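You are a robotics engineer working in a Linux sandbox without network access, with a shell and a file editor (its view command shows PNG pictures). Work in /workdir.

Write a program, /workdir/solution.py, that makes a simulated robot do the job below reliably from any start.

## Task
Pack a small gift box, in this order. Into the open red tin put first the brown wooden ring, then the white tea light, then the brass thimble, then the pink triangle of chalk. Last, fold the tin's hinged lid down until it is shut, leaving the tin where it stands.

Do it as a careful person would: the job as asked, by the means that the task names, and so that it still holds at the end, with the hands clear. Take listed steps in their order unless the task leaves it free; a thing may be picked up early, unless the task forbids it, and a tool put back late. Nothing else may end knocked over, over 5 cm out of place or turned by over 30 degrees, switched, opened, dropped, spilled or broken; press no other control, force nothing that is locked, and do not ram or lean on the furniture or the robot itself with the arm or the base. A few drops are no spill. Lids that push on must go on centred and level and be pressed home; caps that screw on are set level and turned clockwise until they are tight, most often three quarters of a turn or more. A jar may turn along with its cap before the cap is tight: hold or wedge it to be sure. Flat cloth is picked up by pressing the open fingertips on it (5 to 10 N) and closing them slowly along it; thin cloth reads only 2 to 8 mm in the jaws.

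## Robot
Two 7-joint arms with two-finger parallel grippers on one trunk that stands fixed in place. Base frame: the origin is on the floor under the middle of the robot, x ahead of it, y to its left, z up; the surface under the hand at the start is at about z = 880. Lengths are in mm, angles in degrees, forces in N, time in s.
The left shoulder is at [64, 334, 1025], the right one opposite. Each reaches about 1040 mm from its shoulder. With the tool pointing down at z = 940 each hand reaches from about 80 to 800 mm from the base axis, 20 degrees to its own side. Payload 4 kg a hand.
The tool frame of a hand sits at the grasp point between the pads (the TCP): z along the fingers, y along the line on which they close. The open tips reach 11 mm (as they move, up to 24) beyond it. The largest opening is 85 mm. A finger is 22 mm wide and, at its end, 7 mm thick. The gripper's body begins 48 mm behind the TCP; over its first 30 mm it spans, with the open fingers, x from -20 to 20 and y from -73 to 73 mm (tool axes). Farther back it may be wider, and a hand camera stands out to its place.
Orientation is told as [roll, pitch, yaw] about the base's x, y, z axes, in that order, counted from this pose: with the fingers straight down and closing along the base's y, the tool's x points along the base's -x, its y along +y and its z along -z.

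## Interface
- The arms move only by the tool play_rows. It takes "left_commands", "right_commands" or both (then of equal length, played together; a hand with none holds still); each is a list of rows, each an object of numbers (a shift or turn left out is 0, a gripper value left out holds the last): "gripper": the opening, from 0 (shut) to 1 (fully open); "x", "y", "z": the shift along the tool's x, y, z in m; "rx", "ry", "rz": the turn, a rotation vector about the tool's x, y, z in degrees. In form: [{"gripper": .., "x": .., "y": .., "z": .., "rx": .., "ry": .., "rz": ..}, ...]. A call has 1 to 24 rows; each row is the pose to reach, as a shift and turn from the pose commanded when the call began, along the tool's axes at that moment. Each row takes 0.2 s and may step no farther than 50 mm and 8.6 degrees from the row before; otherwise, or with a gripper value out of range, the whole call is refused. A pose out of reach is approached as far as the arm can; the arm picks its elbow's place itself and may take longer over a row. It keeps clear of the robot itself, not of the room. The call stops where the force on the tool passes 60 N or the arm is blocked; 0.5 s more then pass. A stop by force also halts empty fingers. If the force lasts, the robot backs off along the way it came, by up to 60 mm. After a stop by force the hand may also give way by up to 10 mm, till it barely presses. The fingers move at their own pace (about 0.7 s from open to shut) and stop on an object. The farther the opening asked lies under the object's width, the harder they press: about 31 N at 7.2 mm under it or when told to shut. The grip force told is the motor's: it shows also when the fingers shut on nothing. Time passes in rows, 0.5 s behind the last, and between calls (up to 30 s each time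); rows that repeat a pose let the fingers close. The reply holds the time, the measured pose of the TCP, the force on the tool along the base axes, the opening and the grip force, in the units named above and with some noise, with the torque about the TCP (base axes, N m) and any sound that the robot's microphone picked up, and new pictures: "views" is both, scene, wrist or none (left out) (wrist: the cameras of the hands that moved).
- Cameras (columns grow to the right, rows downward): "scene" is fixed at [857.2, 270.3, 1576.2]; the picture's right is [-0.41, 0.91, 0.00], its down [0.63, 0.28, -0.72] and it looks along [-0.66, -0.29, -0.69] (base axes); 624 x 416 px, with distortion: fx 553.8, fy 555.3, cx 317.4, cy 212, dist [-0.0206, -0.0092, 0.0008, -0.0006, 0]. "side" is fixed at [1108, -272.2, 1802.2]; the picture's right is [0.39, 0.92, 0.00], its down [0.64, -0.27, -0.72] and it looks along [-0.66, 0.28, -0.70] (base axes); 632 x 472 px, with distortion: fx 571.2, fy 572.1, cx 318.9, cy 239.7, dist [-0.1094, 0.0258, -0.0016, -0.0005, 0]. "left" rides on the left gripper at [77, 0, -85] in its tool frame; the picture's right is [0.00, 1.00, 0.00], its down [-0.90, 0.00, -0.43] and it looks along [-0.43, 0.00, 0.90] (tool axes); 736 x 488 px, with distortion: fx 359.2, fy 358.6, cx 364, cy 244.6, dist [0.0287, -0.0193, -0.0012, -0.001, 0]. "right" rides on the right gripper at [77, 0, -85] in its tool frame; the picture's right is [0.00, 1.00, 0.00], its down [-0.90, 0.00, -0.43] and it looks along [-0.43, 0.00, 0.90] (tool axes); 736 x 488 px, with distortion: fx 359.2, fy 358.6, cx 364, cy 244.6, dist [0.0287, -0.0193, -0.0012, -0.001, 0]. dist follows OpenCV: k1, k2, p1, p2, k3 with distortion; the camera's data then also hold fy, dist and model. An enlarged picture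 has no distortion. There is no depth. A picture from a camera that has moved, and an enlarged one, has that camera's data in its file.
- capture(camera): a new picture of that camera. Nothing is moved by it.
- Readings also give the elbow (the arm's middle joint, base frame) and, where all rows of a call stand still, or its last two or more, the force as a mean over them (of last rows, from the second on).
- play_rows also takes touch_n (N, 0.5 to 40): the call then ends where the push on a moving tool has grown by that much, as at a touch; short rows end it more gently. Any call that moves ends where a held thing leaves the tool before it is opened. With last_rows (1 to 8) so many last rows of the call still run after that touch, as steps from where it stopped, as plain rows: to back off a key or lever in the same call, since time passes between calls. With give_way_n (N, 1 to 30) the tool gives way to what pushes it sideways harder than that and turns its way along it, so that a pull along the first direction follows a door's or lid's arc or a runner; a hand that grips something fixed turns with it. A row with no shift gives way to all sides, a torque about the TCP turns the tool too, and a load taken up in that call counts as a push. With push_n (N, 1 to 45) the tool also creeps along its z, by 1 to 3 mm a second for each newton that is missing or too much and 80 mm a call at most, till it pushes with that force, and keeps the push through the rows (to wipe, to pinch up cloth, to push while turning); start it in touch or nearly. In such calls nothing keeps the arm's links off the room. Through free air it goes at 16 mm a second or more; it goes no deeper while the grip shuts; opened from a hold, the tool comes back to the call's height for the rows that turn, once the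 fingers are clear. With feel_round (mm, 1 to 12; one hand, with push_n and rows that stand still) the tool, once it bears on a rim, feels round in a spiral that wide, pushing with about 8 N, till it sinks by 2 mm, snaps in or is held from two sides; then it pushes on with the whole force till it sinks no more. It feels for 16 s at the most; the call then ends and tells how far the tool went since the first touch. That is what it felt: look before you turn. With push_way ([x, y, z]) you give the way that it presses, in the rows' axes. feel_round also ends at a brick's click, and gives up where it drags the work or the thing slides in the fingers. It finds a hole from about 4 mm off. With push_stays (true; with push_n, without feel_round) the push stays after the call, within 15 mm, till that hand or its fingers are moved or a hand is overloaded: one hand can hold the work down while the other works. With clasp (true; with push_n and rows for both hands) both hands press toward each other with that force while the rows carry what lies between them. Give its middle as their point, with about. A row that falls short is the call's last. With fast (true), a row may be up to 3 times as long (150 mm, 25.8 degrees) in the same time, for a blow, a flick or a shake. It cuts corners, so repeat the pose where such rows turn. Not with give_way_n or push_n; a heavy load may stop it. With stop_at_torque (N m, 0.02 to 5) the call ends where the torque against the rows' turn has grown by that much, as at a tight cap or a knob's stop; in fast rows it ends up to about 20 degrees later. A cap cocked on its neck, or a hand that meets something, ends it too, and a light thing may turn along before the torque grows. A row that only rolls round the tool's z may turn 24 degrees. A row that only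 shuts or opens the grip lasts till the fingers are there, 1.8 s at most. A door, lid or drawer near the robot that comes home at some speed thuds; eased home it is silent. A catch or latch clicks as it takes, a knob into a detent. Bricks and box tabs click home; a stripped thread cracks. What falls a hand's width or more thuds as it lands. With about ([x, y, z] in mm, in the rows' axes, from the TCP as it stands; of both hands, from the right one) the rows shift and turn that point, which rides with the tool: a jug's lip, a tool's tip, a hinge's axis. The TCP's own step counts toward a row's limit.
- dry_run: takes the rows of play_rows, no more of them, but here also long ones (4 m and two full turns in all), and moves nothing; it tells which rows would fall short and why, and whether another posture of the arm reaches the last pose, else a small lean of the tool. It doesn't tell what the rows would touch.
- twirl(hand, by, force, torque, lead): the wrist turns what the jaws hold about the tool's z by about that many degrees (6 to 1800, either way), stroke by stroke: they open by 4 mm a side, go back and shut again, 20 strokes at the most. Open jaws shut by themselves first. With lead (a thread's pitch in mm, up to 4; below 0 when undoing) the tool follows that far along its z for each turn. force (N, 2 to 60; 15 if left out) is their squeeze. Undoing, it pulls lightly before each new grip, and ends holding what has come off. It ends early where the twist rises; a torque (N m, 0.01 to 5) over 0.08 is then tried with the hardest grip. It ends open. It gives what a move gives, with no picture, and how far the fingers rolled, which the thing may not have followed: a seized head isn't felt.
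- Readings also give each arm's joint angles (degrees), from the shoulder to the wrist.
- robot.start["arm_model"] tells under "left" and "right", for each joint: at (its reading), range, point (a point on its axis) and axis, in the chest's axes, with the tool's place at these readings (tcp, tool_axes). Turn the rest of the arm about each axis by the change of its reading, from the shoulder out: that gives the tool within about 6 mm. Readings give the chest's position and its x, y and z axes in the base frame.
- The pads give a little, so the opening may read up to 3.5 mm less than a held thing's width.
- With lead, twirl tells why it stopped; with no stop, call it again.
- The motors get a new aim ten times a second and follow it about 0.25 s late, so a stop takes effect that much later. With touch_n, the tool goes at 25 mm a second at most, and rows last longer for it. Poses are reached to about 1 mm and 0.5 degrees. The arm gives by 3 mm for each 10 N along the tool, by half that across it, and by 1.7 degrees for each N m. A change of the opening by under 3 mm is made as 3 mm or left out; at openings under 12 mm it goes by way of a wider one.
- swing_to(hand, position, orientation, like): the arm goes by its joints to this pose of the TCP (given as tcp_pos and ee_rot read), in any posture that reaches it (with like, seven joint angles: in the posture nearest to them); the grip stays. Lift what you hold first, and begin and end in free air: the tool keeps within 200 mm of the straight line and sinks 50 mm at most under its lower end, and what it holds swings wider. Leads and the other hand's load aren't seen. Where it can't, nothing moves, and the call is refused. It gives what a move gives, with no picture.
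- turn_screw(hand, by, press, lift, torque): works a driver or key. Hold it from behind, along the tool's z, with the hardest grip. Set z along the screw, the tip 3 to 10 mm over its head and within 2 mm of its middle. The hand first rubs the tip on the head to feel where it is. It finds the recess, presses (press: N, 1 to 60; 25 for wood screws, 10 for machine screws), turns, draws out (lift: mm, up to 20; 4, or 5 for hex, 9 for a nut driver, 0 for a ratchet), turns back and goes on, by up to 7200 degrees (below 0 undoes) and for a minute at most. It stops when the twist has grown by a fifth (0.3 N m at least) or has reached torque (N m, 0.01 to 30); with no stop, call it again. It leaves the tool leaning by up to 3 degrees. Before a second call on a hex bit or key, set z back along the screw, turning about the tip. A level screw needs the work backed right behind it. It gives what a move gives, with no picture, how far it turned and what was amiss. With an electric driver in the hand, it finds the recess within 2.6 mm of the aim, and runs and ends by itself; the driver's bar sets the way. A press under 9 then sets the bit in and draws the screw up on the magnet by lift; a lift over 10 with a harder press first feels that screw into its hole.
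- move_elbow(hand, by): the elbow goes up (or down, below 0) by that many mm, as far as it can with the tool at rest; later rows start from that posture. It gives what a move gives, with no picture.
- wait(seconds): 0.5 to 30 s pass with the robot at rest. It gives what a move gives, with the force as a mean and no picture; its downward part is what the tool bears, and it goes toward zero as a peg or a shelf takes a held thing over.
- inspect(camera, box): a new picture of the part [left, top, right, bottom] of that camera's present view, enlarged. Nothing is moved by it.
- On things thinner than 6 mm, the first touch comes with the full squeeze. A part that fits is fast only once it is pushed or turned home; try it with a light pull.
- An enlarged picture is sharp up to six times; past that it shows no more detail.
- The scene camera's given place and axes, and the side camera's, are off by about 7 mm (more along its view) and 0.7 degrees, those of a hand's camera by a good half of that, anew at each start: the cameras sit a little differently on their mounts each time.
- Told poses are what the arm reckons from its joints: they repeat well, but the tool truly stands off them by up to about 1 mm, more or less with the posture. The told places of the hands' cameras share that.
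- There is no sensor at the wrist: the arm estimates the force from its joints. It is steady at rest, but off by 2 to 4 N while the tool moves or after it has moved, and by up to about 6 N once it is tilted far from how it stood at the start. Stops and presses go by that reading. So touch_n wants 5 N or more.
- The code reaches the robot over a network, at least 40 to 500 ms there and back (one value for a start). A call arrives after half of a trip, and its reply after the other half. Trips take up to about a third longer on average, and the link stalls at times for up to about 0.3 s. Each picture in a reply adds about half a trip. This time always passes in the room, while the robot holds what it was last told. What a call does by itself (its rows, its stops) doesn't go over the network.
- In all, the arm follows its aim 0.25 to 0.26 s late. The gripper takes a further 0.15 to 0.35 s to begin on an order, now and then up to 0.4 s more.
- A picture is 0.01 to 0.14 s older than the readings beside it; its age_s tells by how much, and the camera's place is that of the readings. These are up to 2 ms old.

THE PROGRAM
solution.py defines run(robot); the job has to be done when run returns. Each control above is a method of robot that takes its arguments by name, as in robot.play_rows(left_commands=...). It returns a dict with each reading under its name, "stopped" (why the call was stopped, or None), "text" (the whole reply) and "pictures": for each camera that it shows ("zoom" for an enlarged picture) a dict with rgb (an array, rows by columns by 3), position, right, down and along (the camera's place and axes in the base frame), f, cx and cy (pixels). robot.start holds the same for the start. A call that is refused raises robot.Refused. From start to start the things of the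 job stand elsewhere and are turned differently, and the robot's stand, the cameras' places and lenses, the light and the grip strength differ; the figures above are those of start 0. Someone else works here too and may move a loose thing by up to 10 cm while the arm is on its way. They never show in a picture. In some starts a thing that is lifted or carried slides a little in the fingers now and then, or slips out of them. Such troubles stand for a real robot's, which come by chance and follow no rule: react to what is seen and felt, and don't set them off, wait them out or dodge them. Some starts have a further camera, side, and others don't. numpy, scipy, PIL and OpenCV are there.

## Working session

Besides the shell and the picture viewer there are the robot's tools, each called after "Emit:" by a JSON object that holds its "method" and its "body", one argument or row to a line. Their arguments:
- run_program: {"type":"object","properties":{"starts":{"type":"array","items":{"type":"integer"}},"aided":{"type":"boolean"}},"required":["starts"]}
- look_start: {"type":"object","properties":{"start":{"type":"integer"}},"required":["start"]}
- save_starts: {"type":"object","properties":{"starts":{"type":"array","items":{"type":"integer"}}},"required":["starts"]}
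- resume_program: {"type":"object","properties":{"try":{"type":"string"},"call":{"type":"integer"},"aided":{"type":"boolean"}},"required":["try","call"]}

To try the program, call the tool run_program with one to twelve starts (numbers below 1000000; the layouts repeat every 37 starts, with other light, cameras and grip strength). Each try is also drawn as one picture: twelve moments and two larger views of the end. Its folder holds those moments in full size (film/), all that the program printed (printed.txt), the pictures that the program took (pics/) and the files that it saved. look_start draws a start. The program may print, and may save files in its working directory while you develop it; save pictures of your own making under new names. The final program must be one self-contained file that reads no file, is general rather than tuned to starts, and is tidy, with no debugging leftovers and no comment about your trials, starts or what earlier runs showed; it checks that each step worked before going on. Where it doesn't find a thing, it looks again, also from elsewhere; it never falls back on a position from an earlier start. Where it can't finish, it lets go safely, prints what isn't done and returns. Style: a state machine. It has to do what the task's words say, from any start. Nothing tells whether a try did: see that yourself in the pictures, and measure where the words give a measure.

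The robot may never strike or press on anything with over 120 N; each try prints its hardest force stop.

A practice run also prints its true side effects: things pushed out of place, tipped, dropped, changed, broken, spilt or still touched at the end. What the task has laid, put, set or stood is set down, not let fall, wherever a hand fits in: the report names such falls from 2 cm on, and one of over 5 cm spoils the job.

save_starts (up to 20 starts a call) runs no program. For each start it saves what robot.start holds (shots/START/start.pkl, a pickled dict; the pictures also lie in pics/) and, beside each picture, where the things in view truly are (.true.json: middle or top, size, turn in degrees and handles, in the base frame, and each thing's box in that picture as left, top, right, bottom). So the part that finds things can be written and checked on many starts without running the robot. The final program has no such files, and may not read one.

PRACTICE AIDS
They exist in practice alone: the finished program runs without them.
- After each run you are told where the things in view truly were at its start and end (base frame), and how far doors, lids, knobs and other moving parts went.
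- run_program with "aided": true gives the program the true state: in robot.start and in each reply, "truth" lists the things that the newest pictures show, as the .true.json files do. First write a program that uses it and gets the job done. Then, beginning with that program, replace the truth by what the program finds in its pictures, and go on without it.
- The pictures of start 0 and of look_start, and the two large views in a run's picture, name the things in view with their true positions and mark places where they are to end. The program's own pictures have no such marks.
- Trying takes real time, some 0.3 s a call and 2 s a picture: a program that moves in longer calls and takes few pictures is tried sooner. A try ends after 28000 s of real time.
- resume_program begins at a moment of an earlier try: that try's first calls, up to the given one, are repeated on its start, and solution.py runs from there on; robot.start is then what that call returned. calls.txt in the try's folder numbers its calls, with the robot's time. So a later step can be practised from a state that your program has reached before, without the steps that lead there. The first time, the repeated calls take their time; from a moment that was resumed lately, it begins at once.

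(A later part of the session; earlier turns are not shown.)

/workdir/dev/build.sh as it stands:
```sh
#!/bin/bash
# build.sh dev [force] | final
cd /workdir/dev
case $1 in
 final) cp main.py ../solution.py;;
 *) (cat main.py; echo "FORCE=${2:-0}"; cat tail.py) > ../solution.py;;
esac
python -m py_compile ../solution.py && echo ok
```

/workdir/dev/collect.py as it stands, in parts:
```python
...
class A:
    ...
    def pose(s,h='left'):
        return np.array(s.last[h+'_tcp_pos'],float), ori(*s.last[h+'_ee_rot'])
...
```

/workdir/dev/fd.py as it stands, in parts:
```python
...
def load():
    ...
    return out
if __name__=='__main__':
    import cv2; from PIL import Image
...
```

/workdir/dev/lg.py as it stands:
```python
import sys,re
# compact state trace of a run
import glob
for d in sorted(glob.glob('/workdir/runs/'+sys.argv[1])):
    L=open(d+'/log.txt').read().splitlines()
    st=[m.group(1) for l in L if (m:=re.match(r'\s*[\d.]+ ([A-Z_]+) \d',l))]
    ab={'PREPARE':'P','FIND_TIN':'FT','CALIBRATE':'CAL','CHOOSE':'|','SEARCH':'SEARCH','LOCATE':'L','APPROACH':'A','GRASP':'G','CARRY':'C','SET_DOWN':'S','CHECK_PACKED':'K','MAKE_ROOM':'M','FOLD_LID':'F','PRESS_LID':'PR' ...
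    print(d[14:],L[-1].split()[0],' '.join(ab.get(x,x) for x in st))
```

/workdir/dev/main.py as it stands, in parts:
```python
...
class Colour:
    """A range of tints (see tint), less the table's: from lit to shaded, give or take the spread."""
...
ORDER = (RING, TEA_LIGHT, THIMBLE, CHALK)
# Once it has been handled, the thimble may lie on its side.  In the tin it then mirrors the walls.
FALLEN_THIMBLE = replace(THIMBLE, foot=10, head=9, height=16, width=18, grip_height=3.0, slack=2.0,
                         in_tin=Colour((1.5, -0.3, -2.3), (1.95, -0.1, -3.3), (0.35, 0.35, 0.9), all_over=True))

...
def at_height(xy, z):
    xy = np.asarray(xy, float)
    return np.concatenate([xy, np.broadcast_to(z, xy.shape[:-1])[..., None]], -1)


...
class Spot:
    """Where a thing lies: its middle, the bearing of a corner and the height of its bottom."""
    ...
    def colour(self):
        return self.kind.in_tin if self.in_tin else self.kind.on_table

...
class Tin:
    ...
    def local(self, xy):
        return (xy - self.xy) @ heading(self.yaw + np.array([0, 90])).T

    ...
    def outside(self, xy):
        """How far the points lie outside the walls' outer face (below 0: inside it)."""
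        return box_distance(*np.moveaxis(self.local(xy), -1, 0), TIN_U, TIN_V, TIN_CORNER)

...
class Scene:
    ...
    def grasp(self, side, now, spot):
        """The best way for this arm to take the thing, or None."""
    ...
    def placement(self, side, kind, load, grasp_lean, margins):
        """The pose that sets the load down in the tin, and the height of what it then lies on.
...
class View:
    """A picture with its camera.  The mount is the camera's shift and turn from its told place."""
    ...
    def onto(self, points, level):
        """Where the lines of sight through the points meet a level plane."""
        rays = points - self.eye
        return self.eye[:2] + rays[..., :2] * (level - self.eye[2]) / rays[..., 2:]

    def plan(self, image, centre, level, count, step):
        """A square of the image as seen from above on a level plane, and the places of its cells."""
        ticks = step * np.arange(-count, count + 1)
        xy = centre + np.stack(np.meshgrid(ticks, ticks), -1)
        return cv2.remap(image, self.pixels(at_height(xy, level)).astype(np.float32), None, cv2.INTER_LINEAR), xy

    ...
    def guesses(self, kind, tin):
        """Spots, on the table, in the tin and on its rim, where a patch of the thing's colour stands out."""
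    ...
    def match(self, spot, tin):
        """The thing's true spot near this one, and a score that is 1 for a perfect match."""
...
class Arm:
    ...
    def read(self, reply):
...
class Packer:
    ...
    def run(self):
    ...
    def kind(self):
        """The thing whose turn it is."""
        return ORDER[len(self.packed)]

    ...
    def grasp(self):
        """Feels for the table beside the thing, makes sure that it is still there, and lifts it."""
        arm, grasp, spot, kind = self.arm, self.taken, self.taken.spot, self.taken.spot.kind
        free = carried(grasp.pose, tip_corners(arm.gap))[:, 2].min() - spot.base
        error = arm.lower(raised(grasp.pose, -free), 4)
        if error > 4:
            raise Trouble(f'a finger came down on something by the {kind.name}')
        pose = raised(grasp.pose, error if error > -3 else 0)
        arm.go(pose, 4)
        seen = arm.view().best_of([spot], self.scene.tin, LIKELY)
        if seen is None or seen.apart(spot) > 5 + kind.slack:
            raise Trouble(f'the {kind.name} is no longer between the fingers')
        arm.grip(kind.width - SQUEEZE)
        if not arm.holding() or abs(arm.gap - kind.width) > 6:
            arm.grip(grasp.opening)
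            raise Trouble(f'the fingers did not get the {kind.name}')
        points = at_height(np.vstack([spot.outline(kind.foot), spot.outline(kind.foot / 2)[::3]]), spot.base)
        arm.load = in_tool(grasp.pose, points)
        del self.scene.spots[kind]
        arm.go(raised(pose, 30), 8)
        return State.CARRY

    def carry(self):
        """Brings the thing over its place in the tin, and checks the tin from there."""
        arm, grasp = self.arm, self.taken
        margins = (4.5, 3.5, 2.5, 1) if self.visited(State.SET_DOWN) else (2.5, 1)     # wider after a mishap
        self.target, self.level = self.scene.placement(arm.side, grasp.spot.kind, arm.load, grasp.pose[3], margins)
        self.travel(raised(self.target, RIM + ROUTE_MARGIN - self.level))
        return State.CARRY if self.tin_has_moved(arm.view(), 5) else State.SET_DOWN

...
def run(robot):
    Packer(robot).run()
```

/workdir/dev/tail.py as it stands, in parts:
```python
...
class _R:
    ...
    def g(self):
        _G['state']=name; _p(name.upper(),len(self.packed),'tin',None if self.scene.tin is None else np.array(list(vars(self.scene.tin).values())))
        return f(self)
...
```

View /workdir/dev/fd.png

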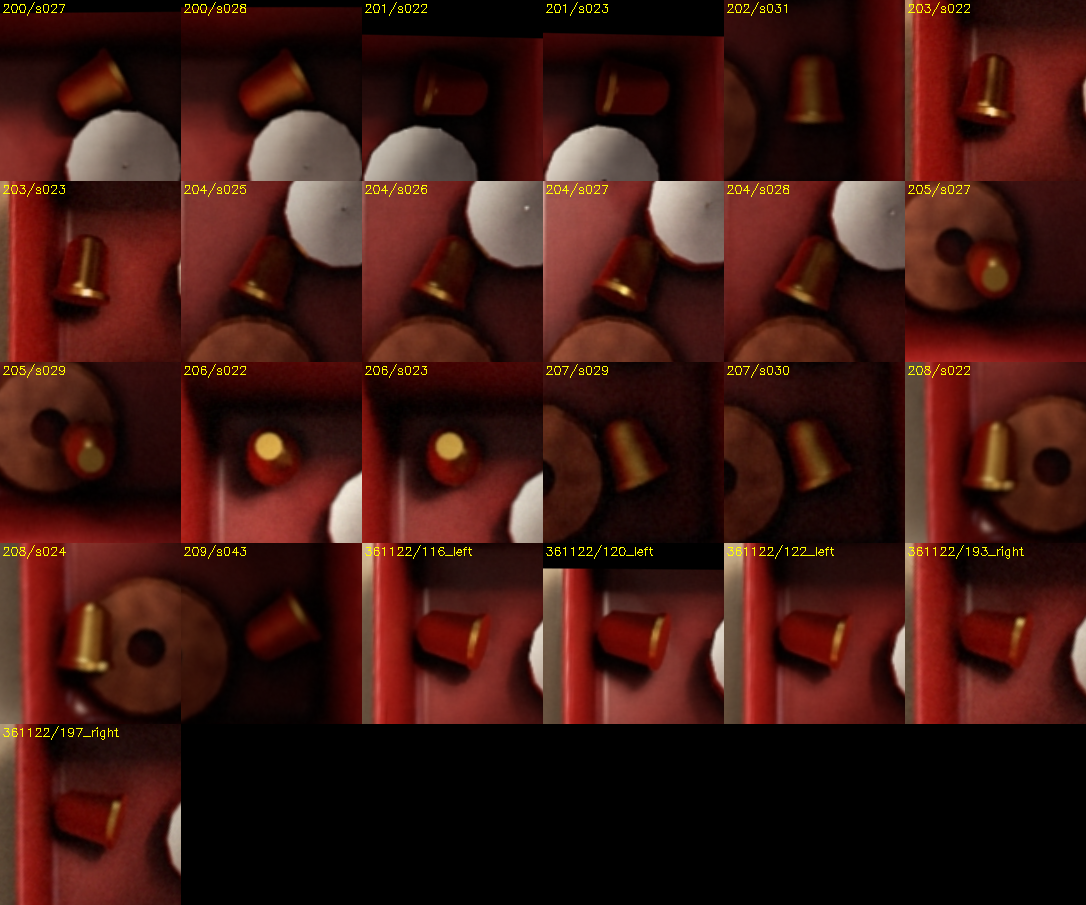

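```bash
cd /workdir/dev && cat > fe.py <<'EOF'
import pickle,numpy as np,main as M,sys
from dataclasses import replace
D=pickle.load(open('fd.pkl','rb'))
V=[M.View(d['pic'],d['mount'],(),d['table']) for d in D]
old=M.View.likeness
def mk(inset):
    def likeness(self,spot,tin,level,count,step):
        image,xy=old(self,spot,tin,level,count,step)
        if spot.in_tin and spot.colour.all_over and inset is not None:
            image[tin.outside(self.onto(M.at_height(xy,level),M.FLOOR))>-M.WALL-inset]=0
        return image,xy
    return likeness
def ev(col,inset,**kw):
    M.View.likeness=mk(inset); shape=replace(M.FALLEN_THIMBLE,in_tin=col,**kw); P=[];N=[];E=[]
    for d,v in zip(D,V):
        ms=[v.match(g,d['tin']) for g in v.guesses(shape,d['tin']) if g.in_tin]
        c=d['true']; near=lambda s,r: c is not None and np.linalg.norm(s.xy-c[0][:2])<r
        N.append(max([x for s,x in ms if not near(s,16)],default=0))
        if c is not None:
            up=v.match(M.Spot(M.THIMBLE,c[0][:2],base=M.FLOOR),d['tin'])[1]
            b=max([(x,np.linalg.norm(s.xy-c[0][:2])) for s,x in ms if near(s,16)],default=(0,0))
            if up<0.62: P.append(b[0]); E.append(b[1])
    print(inset,kw,col.lit,col.shaded,col.spread,'\n  pos',np.round(P,2).tolist().__repr__().replace('0.','.')[:0],' '.join(f'{p:.2f}'[1:] for p in P),'err',round(max(E),1),' neg',' '.join(f'{p:.2f}'[1:] for p in sorted(N)[-6:]),flush=True)
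C=M.Colour
if __name__=='__main__':
    ev(M.FALLEN_THIMBLE.in_tin,None)
    ev(C((0.8,-0.95,-1.4),(2.05,-0.25,-3.1),(0.35,0.35,0.9),True),None)
    ev(C((0.8,-0.95,-1.4),(2.05,-0.25,-3.1),(0.35,0.35,0.9),True),0)
    ev(C((0.8,-0.95,-1.4),(2.15,-0.25,-3.1),(0.4,0.4,1.1),True),0)
    ev(C((0.6,-1.0,-1.2),(2.2,-0.3,-3.1),(0.5,0.35,1.2),True),0)
EOF
timeout 550 python fe.py
```

```text
None {} (1.5, -0.3, -2.3) (1.95, -0.1, -3.3) (0.35, 0.35, 0.9) 
  pos  .60 .65 .00 .00 .37 .30 .44 .25 .56 .36 .39 .41 .00 .46 err 6.2  neg .24 .25 .25 .25 .26 .26
None {} (0.8, -0.95, -1.4) (2.05, -0.25, -3.1) (0.35, 0.35, 0.9) 
  pos  .47 .57 .59 .56 .72 .75 .69 .76 .75 .66 .67 .70 .63 .70 err 2.9  neg .33 .33 .34 .34 .35 .41
0 {} (0.8, -0.95, -1.4) (2.05, -0.25, -3.1) (0.35, 0.35, 0.9) 
  pos  .47 .58 .62 .59 .72 .75 .69 .76 .75 .72 .71 .74 .69 .74 err 3.0  neg .34 .34 .35 .35 .36 .42
0 {} (0.8, -0.95, -1.4) (2.15, -0.25, -3.1) (0.4, 0.4, 1.1) 
  pos  .50 .60 .66 .64 .74 .77 .71 .79 .76 .79 .77 .81 .77 .81 err 3.2  neg .39 .39 .40 .41 .42 .46
0 {} (0.6, -1.0, -1.2) (2.2, -0.3, -3.1) (0.5, 0.35, 1.2) 
  pos  .43 .54 .68 .64 .75 .78 .72 .80 .74 .81 .78 .84 .80 .82 err 3.5  neg .39 .40 .41 .42 .42 .48
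```

```bash
cd /workdir/dev && awk '/DROP 2/{p=1} p{print} /START_AFRESH/{if(p) exit}' ../runs/032_start209/log.txt | grep -v "see \(ring\|light\|chalk\)\|fit\|pic" | sed -e 's/ j \[[^]]*\]//' -e 's/array//g' -e 's/; the commanded.*//' -e 's/tin \[.*//' -e 's/  */ /g' | cut -c1-135 | sed -n '8,32p'
```

```text
 194.7 LOCATE 2 
 197.2 l 3 [453.4, 80.9, 1074.8] [-0.1, -0.3, 90.1] F [0.5, 1.1, -1.8] gap 13.1 0.1 
 197.2 see thimble None [0.27] (([482., 206.]), 888.0, 98, 'err', 238.0)
 199.8 l 3 [421.2, 120.6, 1066.6] [-15.3, 9.8, 87.3] F [1.6, 1.3, -0.8] gap 13.1 0.2 
 199.8 see thimble None [0.22] (([482., 206.]), 888.0, 98, 'err', 226.0)
 202.7 l 5 [483.7, 166.6, 1063.4] [0.3, 10.2, 59.9] F [-1.5, 1.8, -0.6] gap 13.1 0.1 
 202.7 see thimble (([485.3, 206.6]), 0, 880.0, 2.0) [0.55, 0.68, 0.19] (([482., 206.]), 888.0, 98, 'err', 3.4)
 205.2 l 3 [532.2, 232.8, 1065.7] [15.3, 9.7, 62.8] F [-1.5, 0.7, -4.3] gap 13.1 0.0 
 205.2 see thimble (([484.4, 205.2]), 0, 880.0, 2.0) [0.56, 0.68] (([482., 206.]), 888.0, 98, 'err', 2.5)
 205.2 APPROACH 2 
 208.0 l 1 [532.6, 232.6, 1065.7] [15.4, 9.5, 62.7] F [-1.3, 0.6, -4.1] gap 33.9 0.1 
 210.4 l 7 [481.1, 199.0, 948.9] [-0.4, -20.2, 60.3] F [-2.1, 0.5, -1.9] gap 33.9 0.0 
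 210.4 see thimble (([486.3, 206.9]), 0, 880.0, 2.0) [0.47, 0.66] (([482., 206.]), 888.0, 98, 'err', 4.4)
 210.4 see thimble (([486.3, 206.9]), 0, 880.0, 2.0) [0.66] (([482., 206.]), 888.0, 98, 'err', 4.4)
 210.4 GRASP 2 
 212.4 l 1 [482.5, 198.8, 948.9] [0.2, -19.9, 60.0] F [-1.1, 2.0, -1.3] gap 33.9 0.0 
 215.1 l 8 {'touch_n': 6.0} [481.6, 200.2, 917.2] [0.2, -19.9, 60.0] F [-1.3, 2.7, -3.5] gap 33.9 0.0 
 217.9 l 9 {'touch_n': 6.0} [481.9, 199.5, 905.8] [-0.1, -19.9, 59.6] F [0.8, 0.9, -1.2] gap 33.9 0.1 stopped in row 9 (left hand): TOU
 219.4 l 2 [482.2, 199.6, 910.3] [-0.1, -19.9, 60.1] F [-0.4, 0.8, -3.0] gap 33.9 0.1 
 219.4 see thimble (([487.9, 208.6]), 0, 880.0, 2.0) [0.68] (([482., 206.]), 888.0, 98, 'err', 6.5)
 221.8 l 1 [482.2, 199.6, 909.9] [0.0, -19.9, 60.1] F [-0.3, 0.8, -2.9] gap 25.0 27.1 
 223.3 l 1 [482.2, 199.6, 909.9] [0.0, -19.9, 60.1] F [-0.4, 0.8, -3.0] gap 34.6 0.0 
 223.3 RECOVER 2 
 224.7 l 2 [482.2, 199.4, 926.6] [-0.1, -19.9, 60.1] F [0.0, 1.9, -2.5] gap 34.6 0.0 
 228.0 l 11 [479.6, 58.7, 1012.0] [-0.4, 9.6, 105.1] F [-0.3, 2.1, -1.4] gap 34.6 0.1 
```

```bash
cd /workdir/dev && python - <<'EOF'
s=open('main.py').read()
def rep(a,b):
    global s
    assert s.count(a)==1,(s.count(a),a)
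    s=s.replace(a,b)
rep('''# Once it has been handled, the thimble may lie on its side.  In the tin it then mirrors the walls.
''','''# Once it has been handled, the thimble may lie on its side.  In the tin it then mirrors the walls, more or less.
''')
rep('''in_tin=Colour((1.5, -0.3, -2.3), (1.95, -0.1, -3.3), (0.35, 0.35, 0.9), all_over=True))''',
    '''in_tin=Colour((0.8, -0.95, -1.4), (2.1, -0.2, -3.2), (0.35, 0.35, 0.9), all_over=True))''')
rep('''abs(arm.gap - kind.width) > 6:''','''abs(arm.gap - kind.width) > 6 + kind.slack:''')
rep('''        arm, grasp = self.arm, self.taken
        margins =''','''        arm, grasp, kind = self.arm, self.taken, self.taken.spot.kind
        held = replace(kind, width=max(kind.width, arm.gap))                           # it may sit askew
        margins =''')
rep('''self.scene.placement(arm.side, grasp.spot.kind, arm.load, grasp.pose[3], margins)''','''self.scene.placement(arm.side, held, arm.load, grasp.pose[3], margins)''')
open('main.py','w').write(s)
EOF
python - <<'EOF'
import sys; sys.path.insert(0,'/workdir/dev')
import os; os.chdir('/workdir/dev')
import fe,main as M
fe.ev(M.FALLEN_THIMBLE.in_tin,None)
EOF
./build.sh dev 14
```

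```text
None {} (0.8, -0.95, -1.4) (2.1, -0.2, -3.2) (0.35, 0.35, 0.9) 
  pos  .52 .61 .60 .58 .72 .76 .69 .76 .76 .64 .66 .68 .62 .71 err 2.9  neg .34 .34 .35 .35 .35 .42
ok
```

Emit:
{"method": "run_program", "body": {
  "starts": [210,211,212,213,214,215,216,217],
  "aided": true
}}

```text
start 210: the program ran to its end; ended at 308 s after 202 calls; force stops 0; side effects: none; picture: runs/033_start210/film.png
truly, at the start (base frame, mm): cedar ring middle [335.0, 17.0, 885.0], turned 56.0 degrees; red hinged tin top [550.0, -50.0, 884.0], turned -90.0 degrees; tea light middle [420.0, 43.0, 887.0], turned 132.0 degrees; thimble middle [363.0, 137.0, 890.0], turned 138.0 degrees; tailors chalk middle [684.0, 100.0, 883.0], turned -87.0 degrees; red hinged tin lid middle [601.0, -50.0, 988.0], turned to 92.0 degrees (shut 0.0, open 105.0); red hinged tin middle [550.0, -50.0, 910.0], turned -90.0 degrees
truly, at the end (base frame, mm): cedar ring middle [541.0, -14.0, 889.0], turned -78.0 degrees; red hinged tin top [550.0, -50.0, 884.0], turned -90.0 degrees; tea light middle [572.0, -23.0, 898.0], turned 107.0 degrees; thimble middle [528.0, -90.0, 892.0], turned -124.0 degrees; tailors chalk middle [528.0, -6.0, 897.0], turned -130.0 degrees; red hinged tin lid middle [549.0, -50.0, 943.0], turned to -0.0 degrees (shut 0.0, open 105.0); ironing press plug middle [355.0, -610.0, 928.0], turned 90.0 degrees
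truly, parts that move: red hinged tin lid turns from 0 (shut) to 105 (open) degrees: 92 at the start, -0 to 92 on the way, -0 at the end
CARRY: probe drop
CARRY: probe drop
CHECK_PACKED: the white tea light is not seen in the tin
CARRY: probe drop
CARRY: probe drop
Not certain: the white tea light was let go in the tin, and then seen neither there nor elsewhere.

start 211: the program ran to its end; ended at 215 s after 140 calls; force stops 0; side effects: none; picture: runs/033_start211/film.png
truly, at the start (base frame, mm): cedar ring middle [312.0, -39.0, 885.0], turned -131.0 degrees; red hinged tin top [500.0, -50.0, 884.0], turned -90.0 degrees; tea light middle [519.0, 149.0, 887.0], turned 162.0 degrees; thimble middle [435.0, 52.0, 890.0], turned -62.0 degrees; tailors chalk middle [313.0, 167.0, 883.0], turned 110.0 degrees; red hinged tin lid middle [551.0, -50.0, 988.0], turned to 92.0 degrees (shut 0.0, open 105.0); red hinged tin middle [500.0, -50.0, 910.0], turned -90.0 degrees; striped tea towel middle [499.0, -360.0, 881.0], its own corners [[719.0, -496.0, 881.0], [691.0, -196.0, 881.0], [289.0, -230.0, 881.0], [318.0, -530.0, 881.0]], 100% lying open
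truly, at the end (base frame, mm): tea light middle [501.0, -49.0, 901.0], turned 80.0 degrees; thimble middle [469.0, -18.0, 892.0], turned 149.0 degrees; red hinged tin lid middle [499.0, -50.0, 943.0], turned to -0.0 degrees (shut 0.0, open 105.0); ironing press plug middle [305.0, -610.0, 928.0], turned 90.0 degrees; striped tea towel middle [499.0, -360.0, 881.0], its own corners [[719.0, -496.0, 881.0], [691.0, -196.0, 881.0], [289.0, -230.0, 881.0], [318.0, -530.0, 881.0]], 100% lying open
truly, parts that move: red hinged tin lid turns from 0 (shut) to 105 (open) degrees: 92 at the start, -0 to 92 on the way, -0 at the end
CARRY: probe drop
CARRY: probe drop
CARRY: probe drop
CARRY: probe drop
CHECK_PACKED: the pink chalk is not seen in the tin
Not certain: the pink chalk was let go in the tin, and then seen neither there nor elsewhere.

start 212: the program ran to its end; ended at 215 s after 124 calls; force stops 0; side effects: none; picture: runs/033_start212/film.png
truly, at the start (base frame, mm): cedar ring middle [359.0, 33.0, 885.0], turned 77.0 degrees; red hinged tin top [550.0, -50.0, 884.0], turned -90.0 degrees; tea light middle [579.0, 61.0, 887.0], turned -83.0 degrees; thimble middle [364.0, -177.0, 890.0], turned -65.0 degrees; tailors chalk middle [517.0, 178.0, 883.0], turned -101.0 degrees; red hinged tin lid middle [601.0, -50.0, 988.0], turned to 92.0 degrees (shut 0.0, open 105.0); red hinged tin middle [550.0, -50.0, 910.0], turned -90.0 degrees; striped tea towel middle [549.0, -360.0, 881.0], its own corners [[769.0, -496.0, 881.0], [741.0, -196.0, 881.0], [339.0, -230.0, 881.0], [368.0, -530.0, 881.0]], 100% lying open
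truly, at the end (base frame, mm): cedar ring middle [565.0, -13.0, 889.0], turned -105.0 degrees; tea light middle [552.0, -20.0, 901.0], turned 126.0 degrees; thimble middle [534.0, -47.0, 892.0], turned -6.0 degrees; tailors chalk middle [557.0, -79.0, 887.0], turned -17.0 degrees; red hinged tin lid middle [549.0, -50.0, 943.0], turned to -0.0 degrees (shut 0.0, open 105.0); ironing press plug middle [355.0, -610.0, 928.0], turned 90.0 degrees
truly, parts that move: red hinged tin lid turns from 0 (shut) to 105 (open) degrees: 92 at the start, -0 to 92 on the way, -0 at the end
CARRY: probe drop
CARRY: probe drop
CARRY: probe drop
CARRY: probe drop
All four things are in the tin, and its lid is shut.

start 213: the program ran to its end; ended at 336 s after 178 calls; force stops 0; side effects: none; picture: runs/033_start213/film.png
truly, at the start (base frame, mm): cedar ring middle [264.0, -96.0, 885.0], turned 38.0 degrees; red hinged tin top [450.0, -50.0, 884.0], turned -90.0 degrees; tea light middle [412.0, 112.0, 887.0], turned 99.0 degrees; thimble middle [473.0, 45.0, 890.0], turned -119.0 degrees; tailors chalk middle [233.0, 79.0, 883.0], turned 110.0 degrees; red hinged tin lid middle [501.0, -50.0, 988.0], turned to 92.0 degrees (shut 0.0, open 105.0); striped tea towel middle [449.0, -360.0, 881.0], its own corners [[669.0, -496.0, 881.0], [641.0, -196.0, 881.0], [239.0, -230.0, 881.0], [268.0, -530.0, 881.0]], 100% lying open; red hinged tin middle [450.0, -50.0, 910.0], turned -90.0 degrees; folded hand towel middle [788.0, -327.0, 966.0], its own corners [[709.0, -438.0, 985.0], [685.0, -428.0, 978.0], [881.0, -431.0, 963.0], [863.0, -435.0, 971.0]], 19% lying open
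truly, at the end (base frame, mm): cedar ring middle [434.0, -15.0, 889.0], turned -138.0 degrees; tea light middle [472.0, -73.0, 903.0], turned 165.0 degrees; thimble middle [437.0, -82.0, 892.0], turned 122.0 degrees; tailors chalk middle [471.0, -54.0, 887.0], turned 47.0 degrees; red hinged tin lid middle [449.0, -50.0, 943.0], turned to -0.0 degrees (shut 0.0, open 105.0); ironing press plug middle [255.0, -610.0, 928.0], turned 90.0 degrees; striped tea towel middle [449.0, -360.0, 881.0], its own corners [[669.0, -496.0, 881.0], [641.0, -196.0, 881.0], [239.0, -230.0, 881.0], [268.0, -530.0, 881.0]], 100% lying open; ironing press cord middle [497.0, -600.0, 895.0]
truly, parts that move: red hinged tin lid turns from 0 (shut) to 105 (open) degrees: 92 at the start, -0 to 92 on the way, -0 at the end
CARRY: probe drop
CARRY: probe drop
CHECK_PACKED: the white tea light is not seen in the tin
CHECK_PACKED: the white tea light is not seen in the tin
CARRY: probe drop
CARRY: probe drop
Not certain: the white tea light was let go in the tin, and then seen neither there nor elsewhere.

start 214: the program ran to its end; ended at 407 s after 240 calls; force stops 0; side effects: none; picture: runs/033_start214/film.png
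truly, at the start (base frame, mm): cedar ring middle [255.0, -48.0, 885.0], turned 124.0 degrees; red hinged tin top [450.0, 0.0, 884.0], turned -90.0 degrees; tea light middle [433.0, -120.0, 887.0], turned 80.0 degrees; thimble middle [267.0, 172.0, 890.0], turned -25.0 degrees; tailors chalk middle [357.0, 186.0, 883.0], turned 135.0 degrees; red hinged tin lid middle [501.0, 0.0, 988.0], turned to 92.0 degrees (shut 0.0, open 105.0); striped tea towel middle [449.0, -310.0, 881.0], its own corners [[669.0, -446.0, 881.0], [641.0, -146.0, 881.0], [239.0, -180.0, 881.0], [268.0, -480.0, 881.0]], 100% lying open; red hinged tin middle [450.0, 0.0, 910.0], turned -90.0 degrees; folded hand towel middle [788.0, -277.0, 966.0], its own corners [[709.0, -388.0, 985.0], [685.0, -378.0, 978.0], [881.0, -381.0, 963.0], [863.0, -385.0, 971.0]], 19% lying open; folded hand towel middle [787.0, -273.0, 932.0], turned 90.0 degrees
truly, at the end (base frame, mm): cedar ring middle [462.0, -19.0, 889.0], turned -62.0 degrees; red hinged tin top [450.0, 1.0, 884.0], turned -90.0 degrees; tea light middle [431.0, 32.0, 891.0], turned -140.0 degrees; thimble middle [456.0, 17.0, 893.0], turned -48.0 degrees; tailors chalk middle [461.0, 3.0, 905.0], turned -118.0 degrees; red hinged tin lid middle [449.0, 1.0, 943.0], turned to -0.0 degrees (shut 0.0, open 105.0); ironing press plug middle [255.0, -560.0, 928.0], turned 90.0 degrees; striped tea towel middle [449.0, -310.0, 881.0], its own corners [[669.0, -446.0, 881.0], [641.0, -146.0, 881.0], [239.0, -180.0, 881.0], [268.0, -480.0, 881.0]], 100% lying open; ironing press cord middle [497.0, -550.0, 895.0]
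truly, parts that move: red hinged tin lid turns from 0 (shut) to 105 (open) degrees: 92 at the start, -0 to 92 on the way, -0 at the end
CARRY: probe drop
CARRY: probe drop
GRASP: the white tea light is no longer between the fingers
GRASP: the white tea light is no longer between the fingers
GRASP: the white tea light is no longer between the fingers
GRASP: the white tea light is no longer between the fingers
GRASP: the white tea light is no longer between the fingers
CARRY: probe drop
CARRY: probe drop
All four things are in the tin, and its lid is shut.

start 215: the program ran to its end; ended at 313 s after 203 calls; force stops 0; side effects: none; picture: runs/033_start215/film.png
truly, at the start (base frame, mm): cedar ring middle [394.0, -51.0, 885.0], turned 57.0 degrees; red hinged tin top [500.0, 0.0, 884.0], turned -90.0 degrees; tea light middle [400.0, 188.0, 887.0], turned 48.0 degrees; thimble middle [505.0, 115.0, 890.0], turned 61.0 degrees; tailors chalk middle [300.0, -58.0, 883.0], turned -24.0 degrees; red hinged tin lid middle [551.0, 0.0, 988.0], turned to 92.0 degrees (shut 0.0, open 105.0); red hinged tin middle [500.0, 0.0, 910.0], turned -90.0 degrees; striped tea towel middle [500.0, -310.0, 881.0], its own corners [[720.0, -446.0, 881.0], [691.0, -146.0, 881.0], [289.0, -180.0, 881.0], [318.0, -480.0, 881.0]], 100% lying open
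truly, at the end (base frame, mm): red hinged tin lid middle [499.0, 0.0, 943.0], turned to -0.0 degrees (shut 0.0, open 105.0); ironing press plug middle [305.0, -560.0, 928.0], turned 90.0 degrees; striped tea towel middle [500.0, -310.0, 881.0], its own corners [[720.0, -446.0, 881.0], [691.0, -146.0, 881.0], [289.0, -180.0, 881.0], [318.0, -480.0, 881.0]], 100% lying open
truly, parts that move: red hinged tin lid turns from 0 (shut) to 105 (open) degrees: 92 at the start, -0 to 92 on the way, -0 at the end
CARRY: probe drop
CARRY: probe drop
CARRY: probe drop
CARRY: probe drop
CHECK_PACKED: the pink chalk is not seen in the tin
Not certain: the pink chalk was let go in the tin, and then seen neither there nor elsewhere.

start 216: the program ran to its end; ended at 202 s after 140 calls; force stops 0; side effects: none; picture: runs/033_start216/film.png
truly, at the start (base frame, mm): cedar ring middle [308.0, -76.0, 885.0], turned 13.0 degrees; red hinged tin top [500.0, -50.0, 884.0], turned -90.0 degrees; tea light middle [272.0, -150.0, 887.0], turned 103.0 degrees; thimble middle [505.0, 90.0, 890.0], turned 30.0 degrees; tailors chalk middle [344.0, 37.0, 883.0], turned -133.0 degrees; red hinged tin lid middle [551.0, -50.0, 988.0], turned to 92.0 degrees (shut 0.0, open 105.0); red hinged tin middle [500.0, -50.0, 910.0], turned -90.0 degrees; striped tea towel middle [499.0, -360.0, 881.0], its own corners [[719.0, -496.0, 881.0], [691.0, -196.0, 881.0], [289.0, -230.0, 881.0], [318.0, -530.0, 881.0]], 100% lying open
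truly, at the end (base frame, mm): cedar ring middle [491.0, -63.0, 889.0], turned 44.0 degrees; red hinged tin top [500.0, -50.0, 884.0], turned -90.0 degrees; thimble middle [480.0, -28.0, 894.0], turned -147.0 degrees; tailors chalk middle [507.0, -35.0, 892.0], turned 77.0 degrees; red hinged tin lid middle [499.0, -50.0, 943.0], turned to -0.0 degrees (shut 0.0, open 105.0); ironing press plug middle [305.0, -610.0, 928.0], turned 90.0 degrees; striped tea towel middle [499.0, -360.0, 881.0], its own corners [[719.0, -496.0, 881.0], [691.0, -196.0, 881.0], [289.0, -230.0, 881.0], [318.0, -530.0, 881.0]], 100% lying open
truly, parts that move: red hinged tin lid turns from 0 (shut) to 105 (open) degrees: 92 at the start, -0 to 92 on the way, -0 at the end
CARRY: probe drop
CARRY: probe drop
CHECK_PACKED: the white tea light is not seen in the tin
CARRY: probe drop
CARRY: probe drop
Not certain: the white tea light was let go in the tin, and then seen neither there nor elsewhere.

start 217: the program ran to its end; ended at 244 s after 128 calls; force stops 0; side effects: none; picture: runs/033_start217/film.png
truly, at the start (base frame, mm): cedar ring middle [398.0, 124.0, 885.0], turned -119.0 degrees; red hinged tin top [500.0, 0.0, 884.0], turned -90.0 degrees; tea light middle [342.0, -3.0, 887.0], turned -147.0 degrees; thimble middle [341.0, 133.0, 890.0], turned -62.0 degrees; tailors chalk middle [597.0, 121.0, 883.0], turned 94.0 degrees; red hinged tin lid middle [551.0, 0.0, 988.0], turned to 92.0 degrees (shut 0.0, open 105.0); red hinged tin middle [500.0, 0.0, 910.0], turned -90.0 degrees; striped tea towel middle [500.0, -310.0, 881.0], its own corners [[720.0, -446.0, 881.0], [691.0, -146.0, 881.0], [289.0, -180.0, 881.0], [318.0, -480.0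, 881.0]], 100% lying open
truly, at the end (base frame, mm): cedar ring middle [500.0, 38.0, 889.0], turned 136.0 degrees; tea light middle [488.0, 3.0, 897.0], turned -134.0 degrees; thimble middle [468.0, -52.0, 894.0], turned -2.0 degrees; tailors chalk middle [505.0, -40.0, 887.0], turned -12.0 degrees; red hinged tin lid middle [499.0, 0.0, 943.0], turned to -0.0 degrees (shut 0.0, open 105.0); ironing press plug middle [305.0, -560.0, 928.0], turned 90.0 degrees; striped tea towel middle [500.0, -310.0, 881.0], its own corners [[720.0, -446.0, 881.0], [691.0, -146.0, 881.0], [289.0, -180.0, 881.0], [318.0, -480.0, 881.0]], 100% lying open
truly, parts that move: red hinged tin lid turns from 0 (shut) to 105 (open) degrees: 92 at the start, -0 to 92 on the way, -0 at the end
CARRY: probe drop
CARRY: probe drop
CARRY: probe drop
CARRY: probe drop
All four things are in the tin, and its lid is shut.
```

```bash
cd /workdir/dev && python lg.py '033_*' | sed 's/P FT CAL//; s/L A G DROP RECOVER/D/g' | cut -c1-210; cat > mo.py <<'EOF'
import glob,pickle,numpy as np,cv2,main as M,sys
from PIL import Image
N=['cedar ring','tea light','thimble','tailors chalk']; tiles=[]
for spec in sys.argv[1:]:
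    run,n,st,*ix=spec.split(':'); n=int(n)
    fs=[f for f in sorted(glob.glob(f'../runs/{run}/s*_{st}_*t.pkl')) if pickle.load(open(f,'rb'))['npacked']==n]
    for i in ix or ['0']:
        f=fs[int(i)]; d=pickle.load(open(f,'rb')); v=M.View(d['pic'],d['mount'],(),d['tint']); tin=M.Tin(**d['tin'])
        t=[x for x in d['truth'] if x['name']==N[n]]
        c=np.array(t[0]['centre'][:2],float) if t and st!='check_packed' else tin.xy
        print(run[4:],f.split('/')[-1][:4],t and (tin.local(np.array(t[0]['centre'][:2],float)).round().tolist(),t[0]['centre'][2],t[0]['tilt']))
        rgb,_=v.plan(d['pic']['rgb'],c,895,140,0.55); cv2.putText(rgb,run[9:]+' '+f.split('/')[-1][:4]+' '+N[n],(2,12),0,.4,(255,255,0),1); tiles.append(rgb)
tiles+=[0*tiles[0]]*(-len(tiles)%4)
Image.fromarray(np.vstack([np.hstack(tiles[i:i+4]) for i in range(0,len(tiles),4)])).save('mo.png')
EOF
python mo.py 033_start210:1:check_packed 033_start211:3:check_packed 033_start213:1:check_packed 033_start215:3:check_packed 033_start216:1:check_packed 033_start214:1:locate:3 033_start214:1:approach:1 033_start214:1:grasp:1
```

```text
033_start210 308.4  | D | K M | D | K RECOVER | SEARCH | L SEARCH | L SEARCH | L SEARCH | L SEARCH | D | K | D | K | F PR KL end
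033_start211 215.1  | D | K M | D | K | D | K | L SEARCH | D | K RECOVER | SEARCH | L SEARCH | L SEARCH | L SEARCH | F PR KL end
033_start212 214.6  | SEARCH | D | K M | D | K | D | K | D | K | F PR KL end
033_start213 335.8  | D | K M | D | K RECOVER | SEARCH | L SEARCH | L SEARCH | L SEARCH | K RECOVER | START_AFRESH | SEARCH | L A A G DROP RECOVER | K | D | K | F PR KL end
033_start214 407.1  | D | K M | D | L A G RECOVER | L A G RECOVER | START_AFRESH | L A G RECOVER | L A G RECOVER | L A G RECOVER | START_AFRESH CHANGE_ARM CAL | L SEARCH | L A G C S K | D | L K | D | K | F PR K
033_start215 312.7  | D | L K M | L SEARCH | D | L A G C S K | D | K | D | K RECOVER | SEARCH | L SEARCH | L SEARCH | F PR KL end
033_start216 202.2  | D | K M | D | K RECOVER | SEARCH | D | L K | D | K | F PR KL end
033_start217 244.0  | D | K M | D | K | D | L K | D | L K | F PR KL end
start210 s017 ([21.0, 27.0], 898.0, 159)
start211 s029 ([4.0, -40.0], 897.0, 30)
start213 s016 ([-5.0, -15.0], 903.0, 90)
start215 s040 ([4.0, -3.0], 894.0, 112)
start216 s016 ([28.0, -1.0], 903.0, 90)
start214 s017 ([-80.0, 51.0], 887.0, 180)
start214 s018 ([-80.0, 51.0], 887.0, 180)
start214 s019 ([-80.0, 51.0], 887.0, 180)
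```

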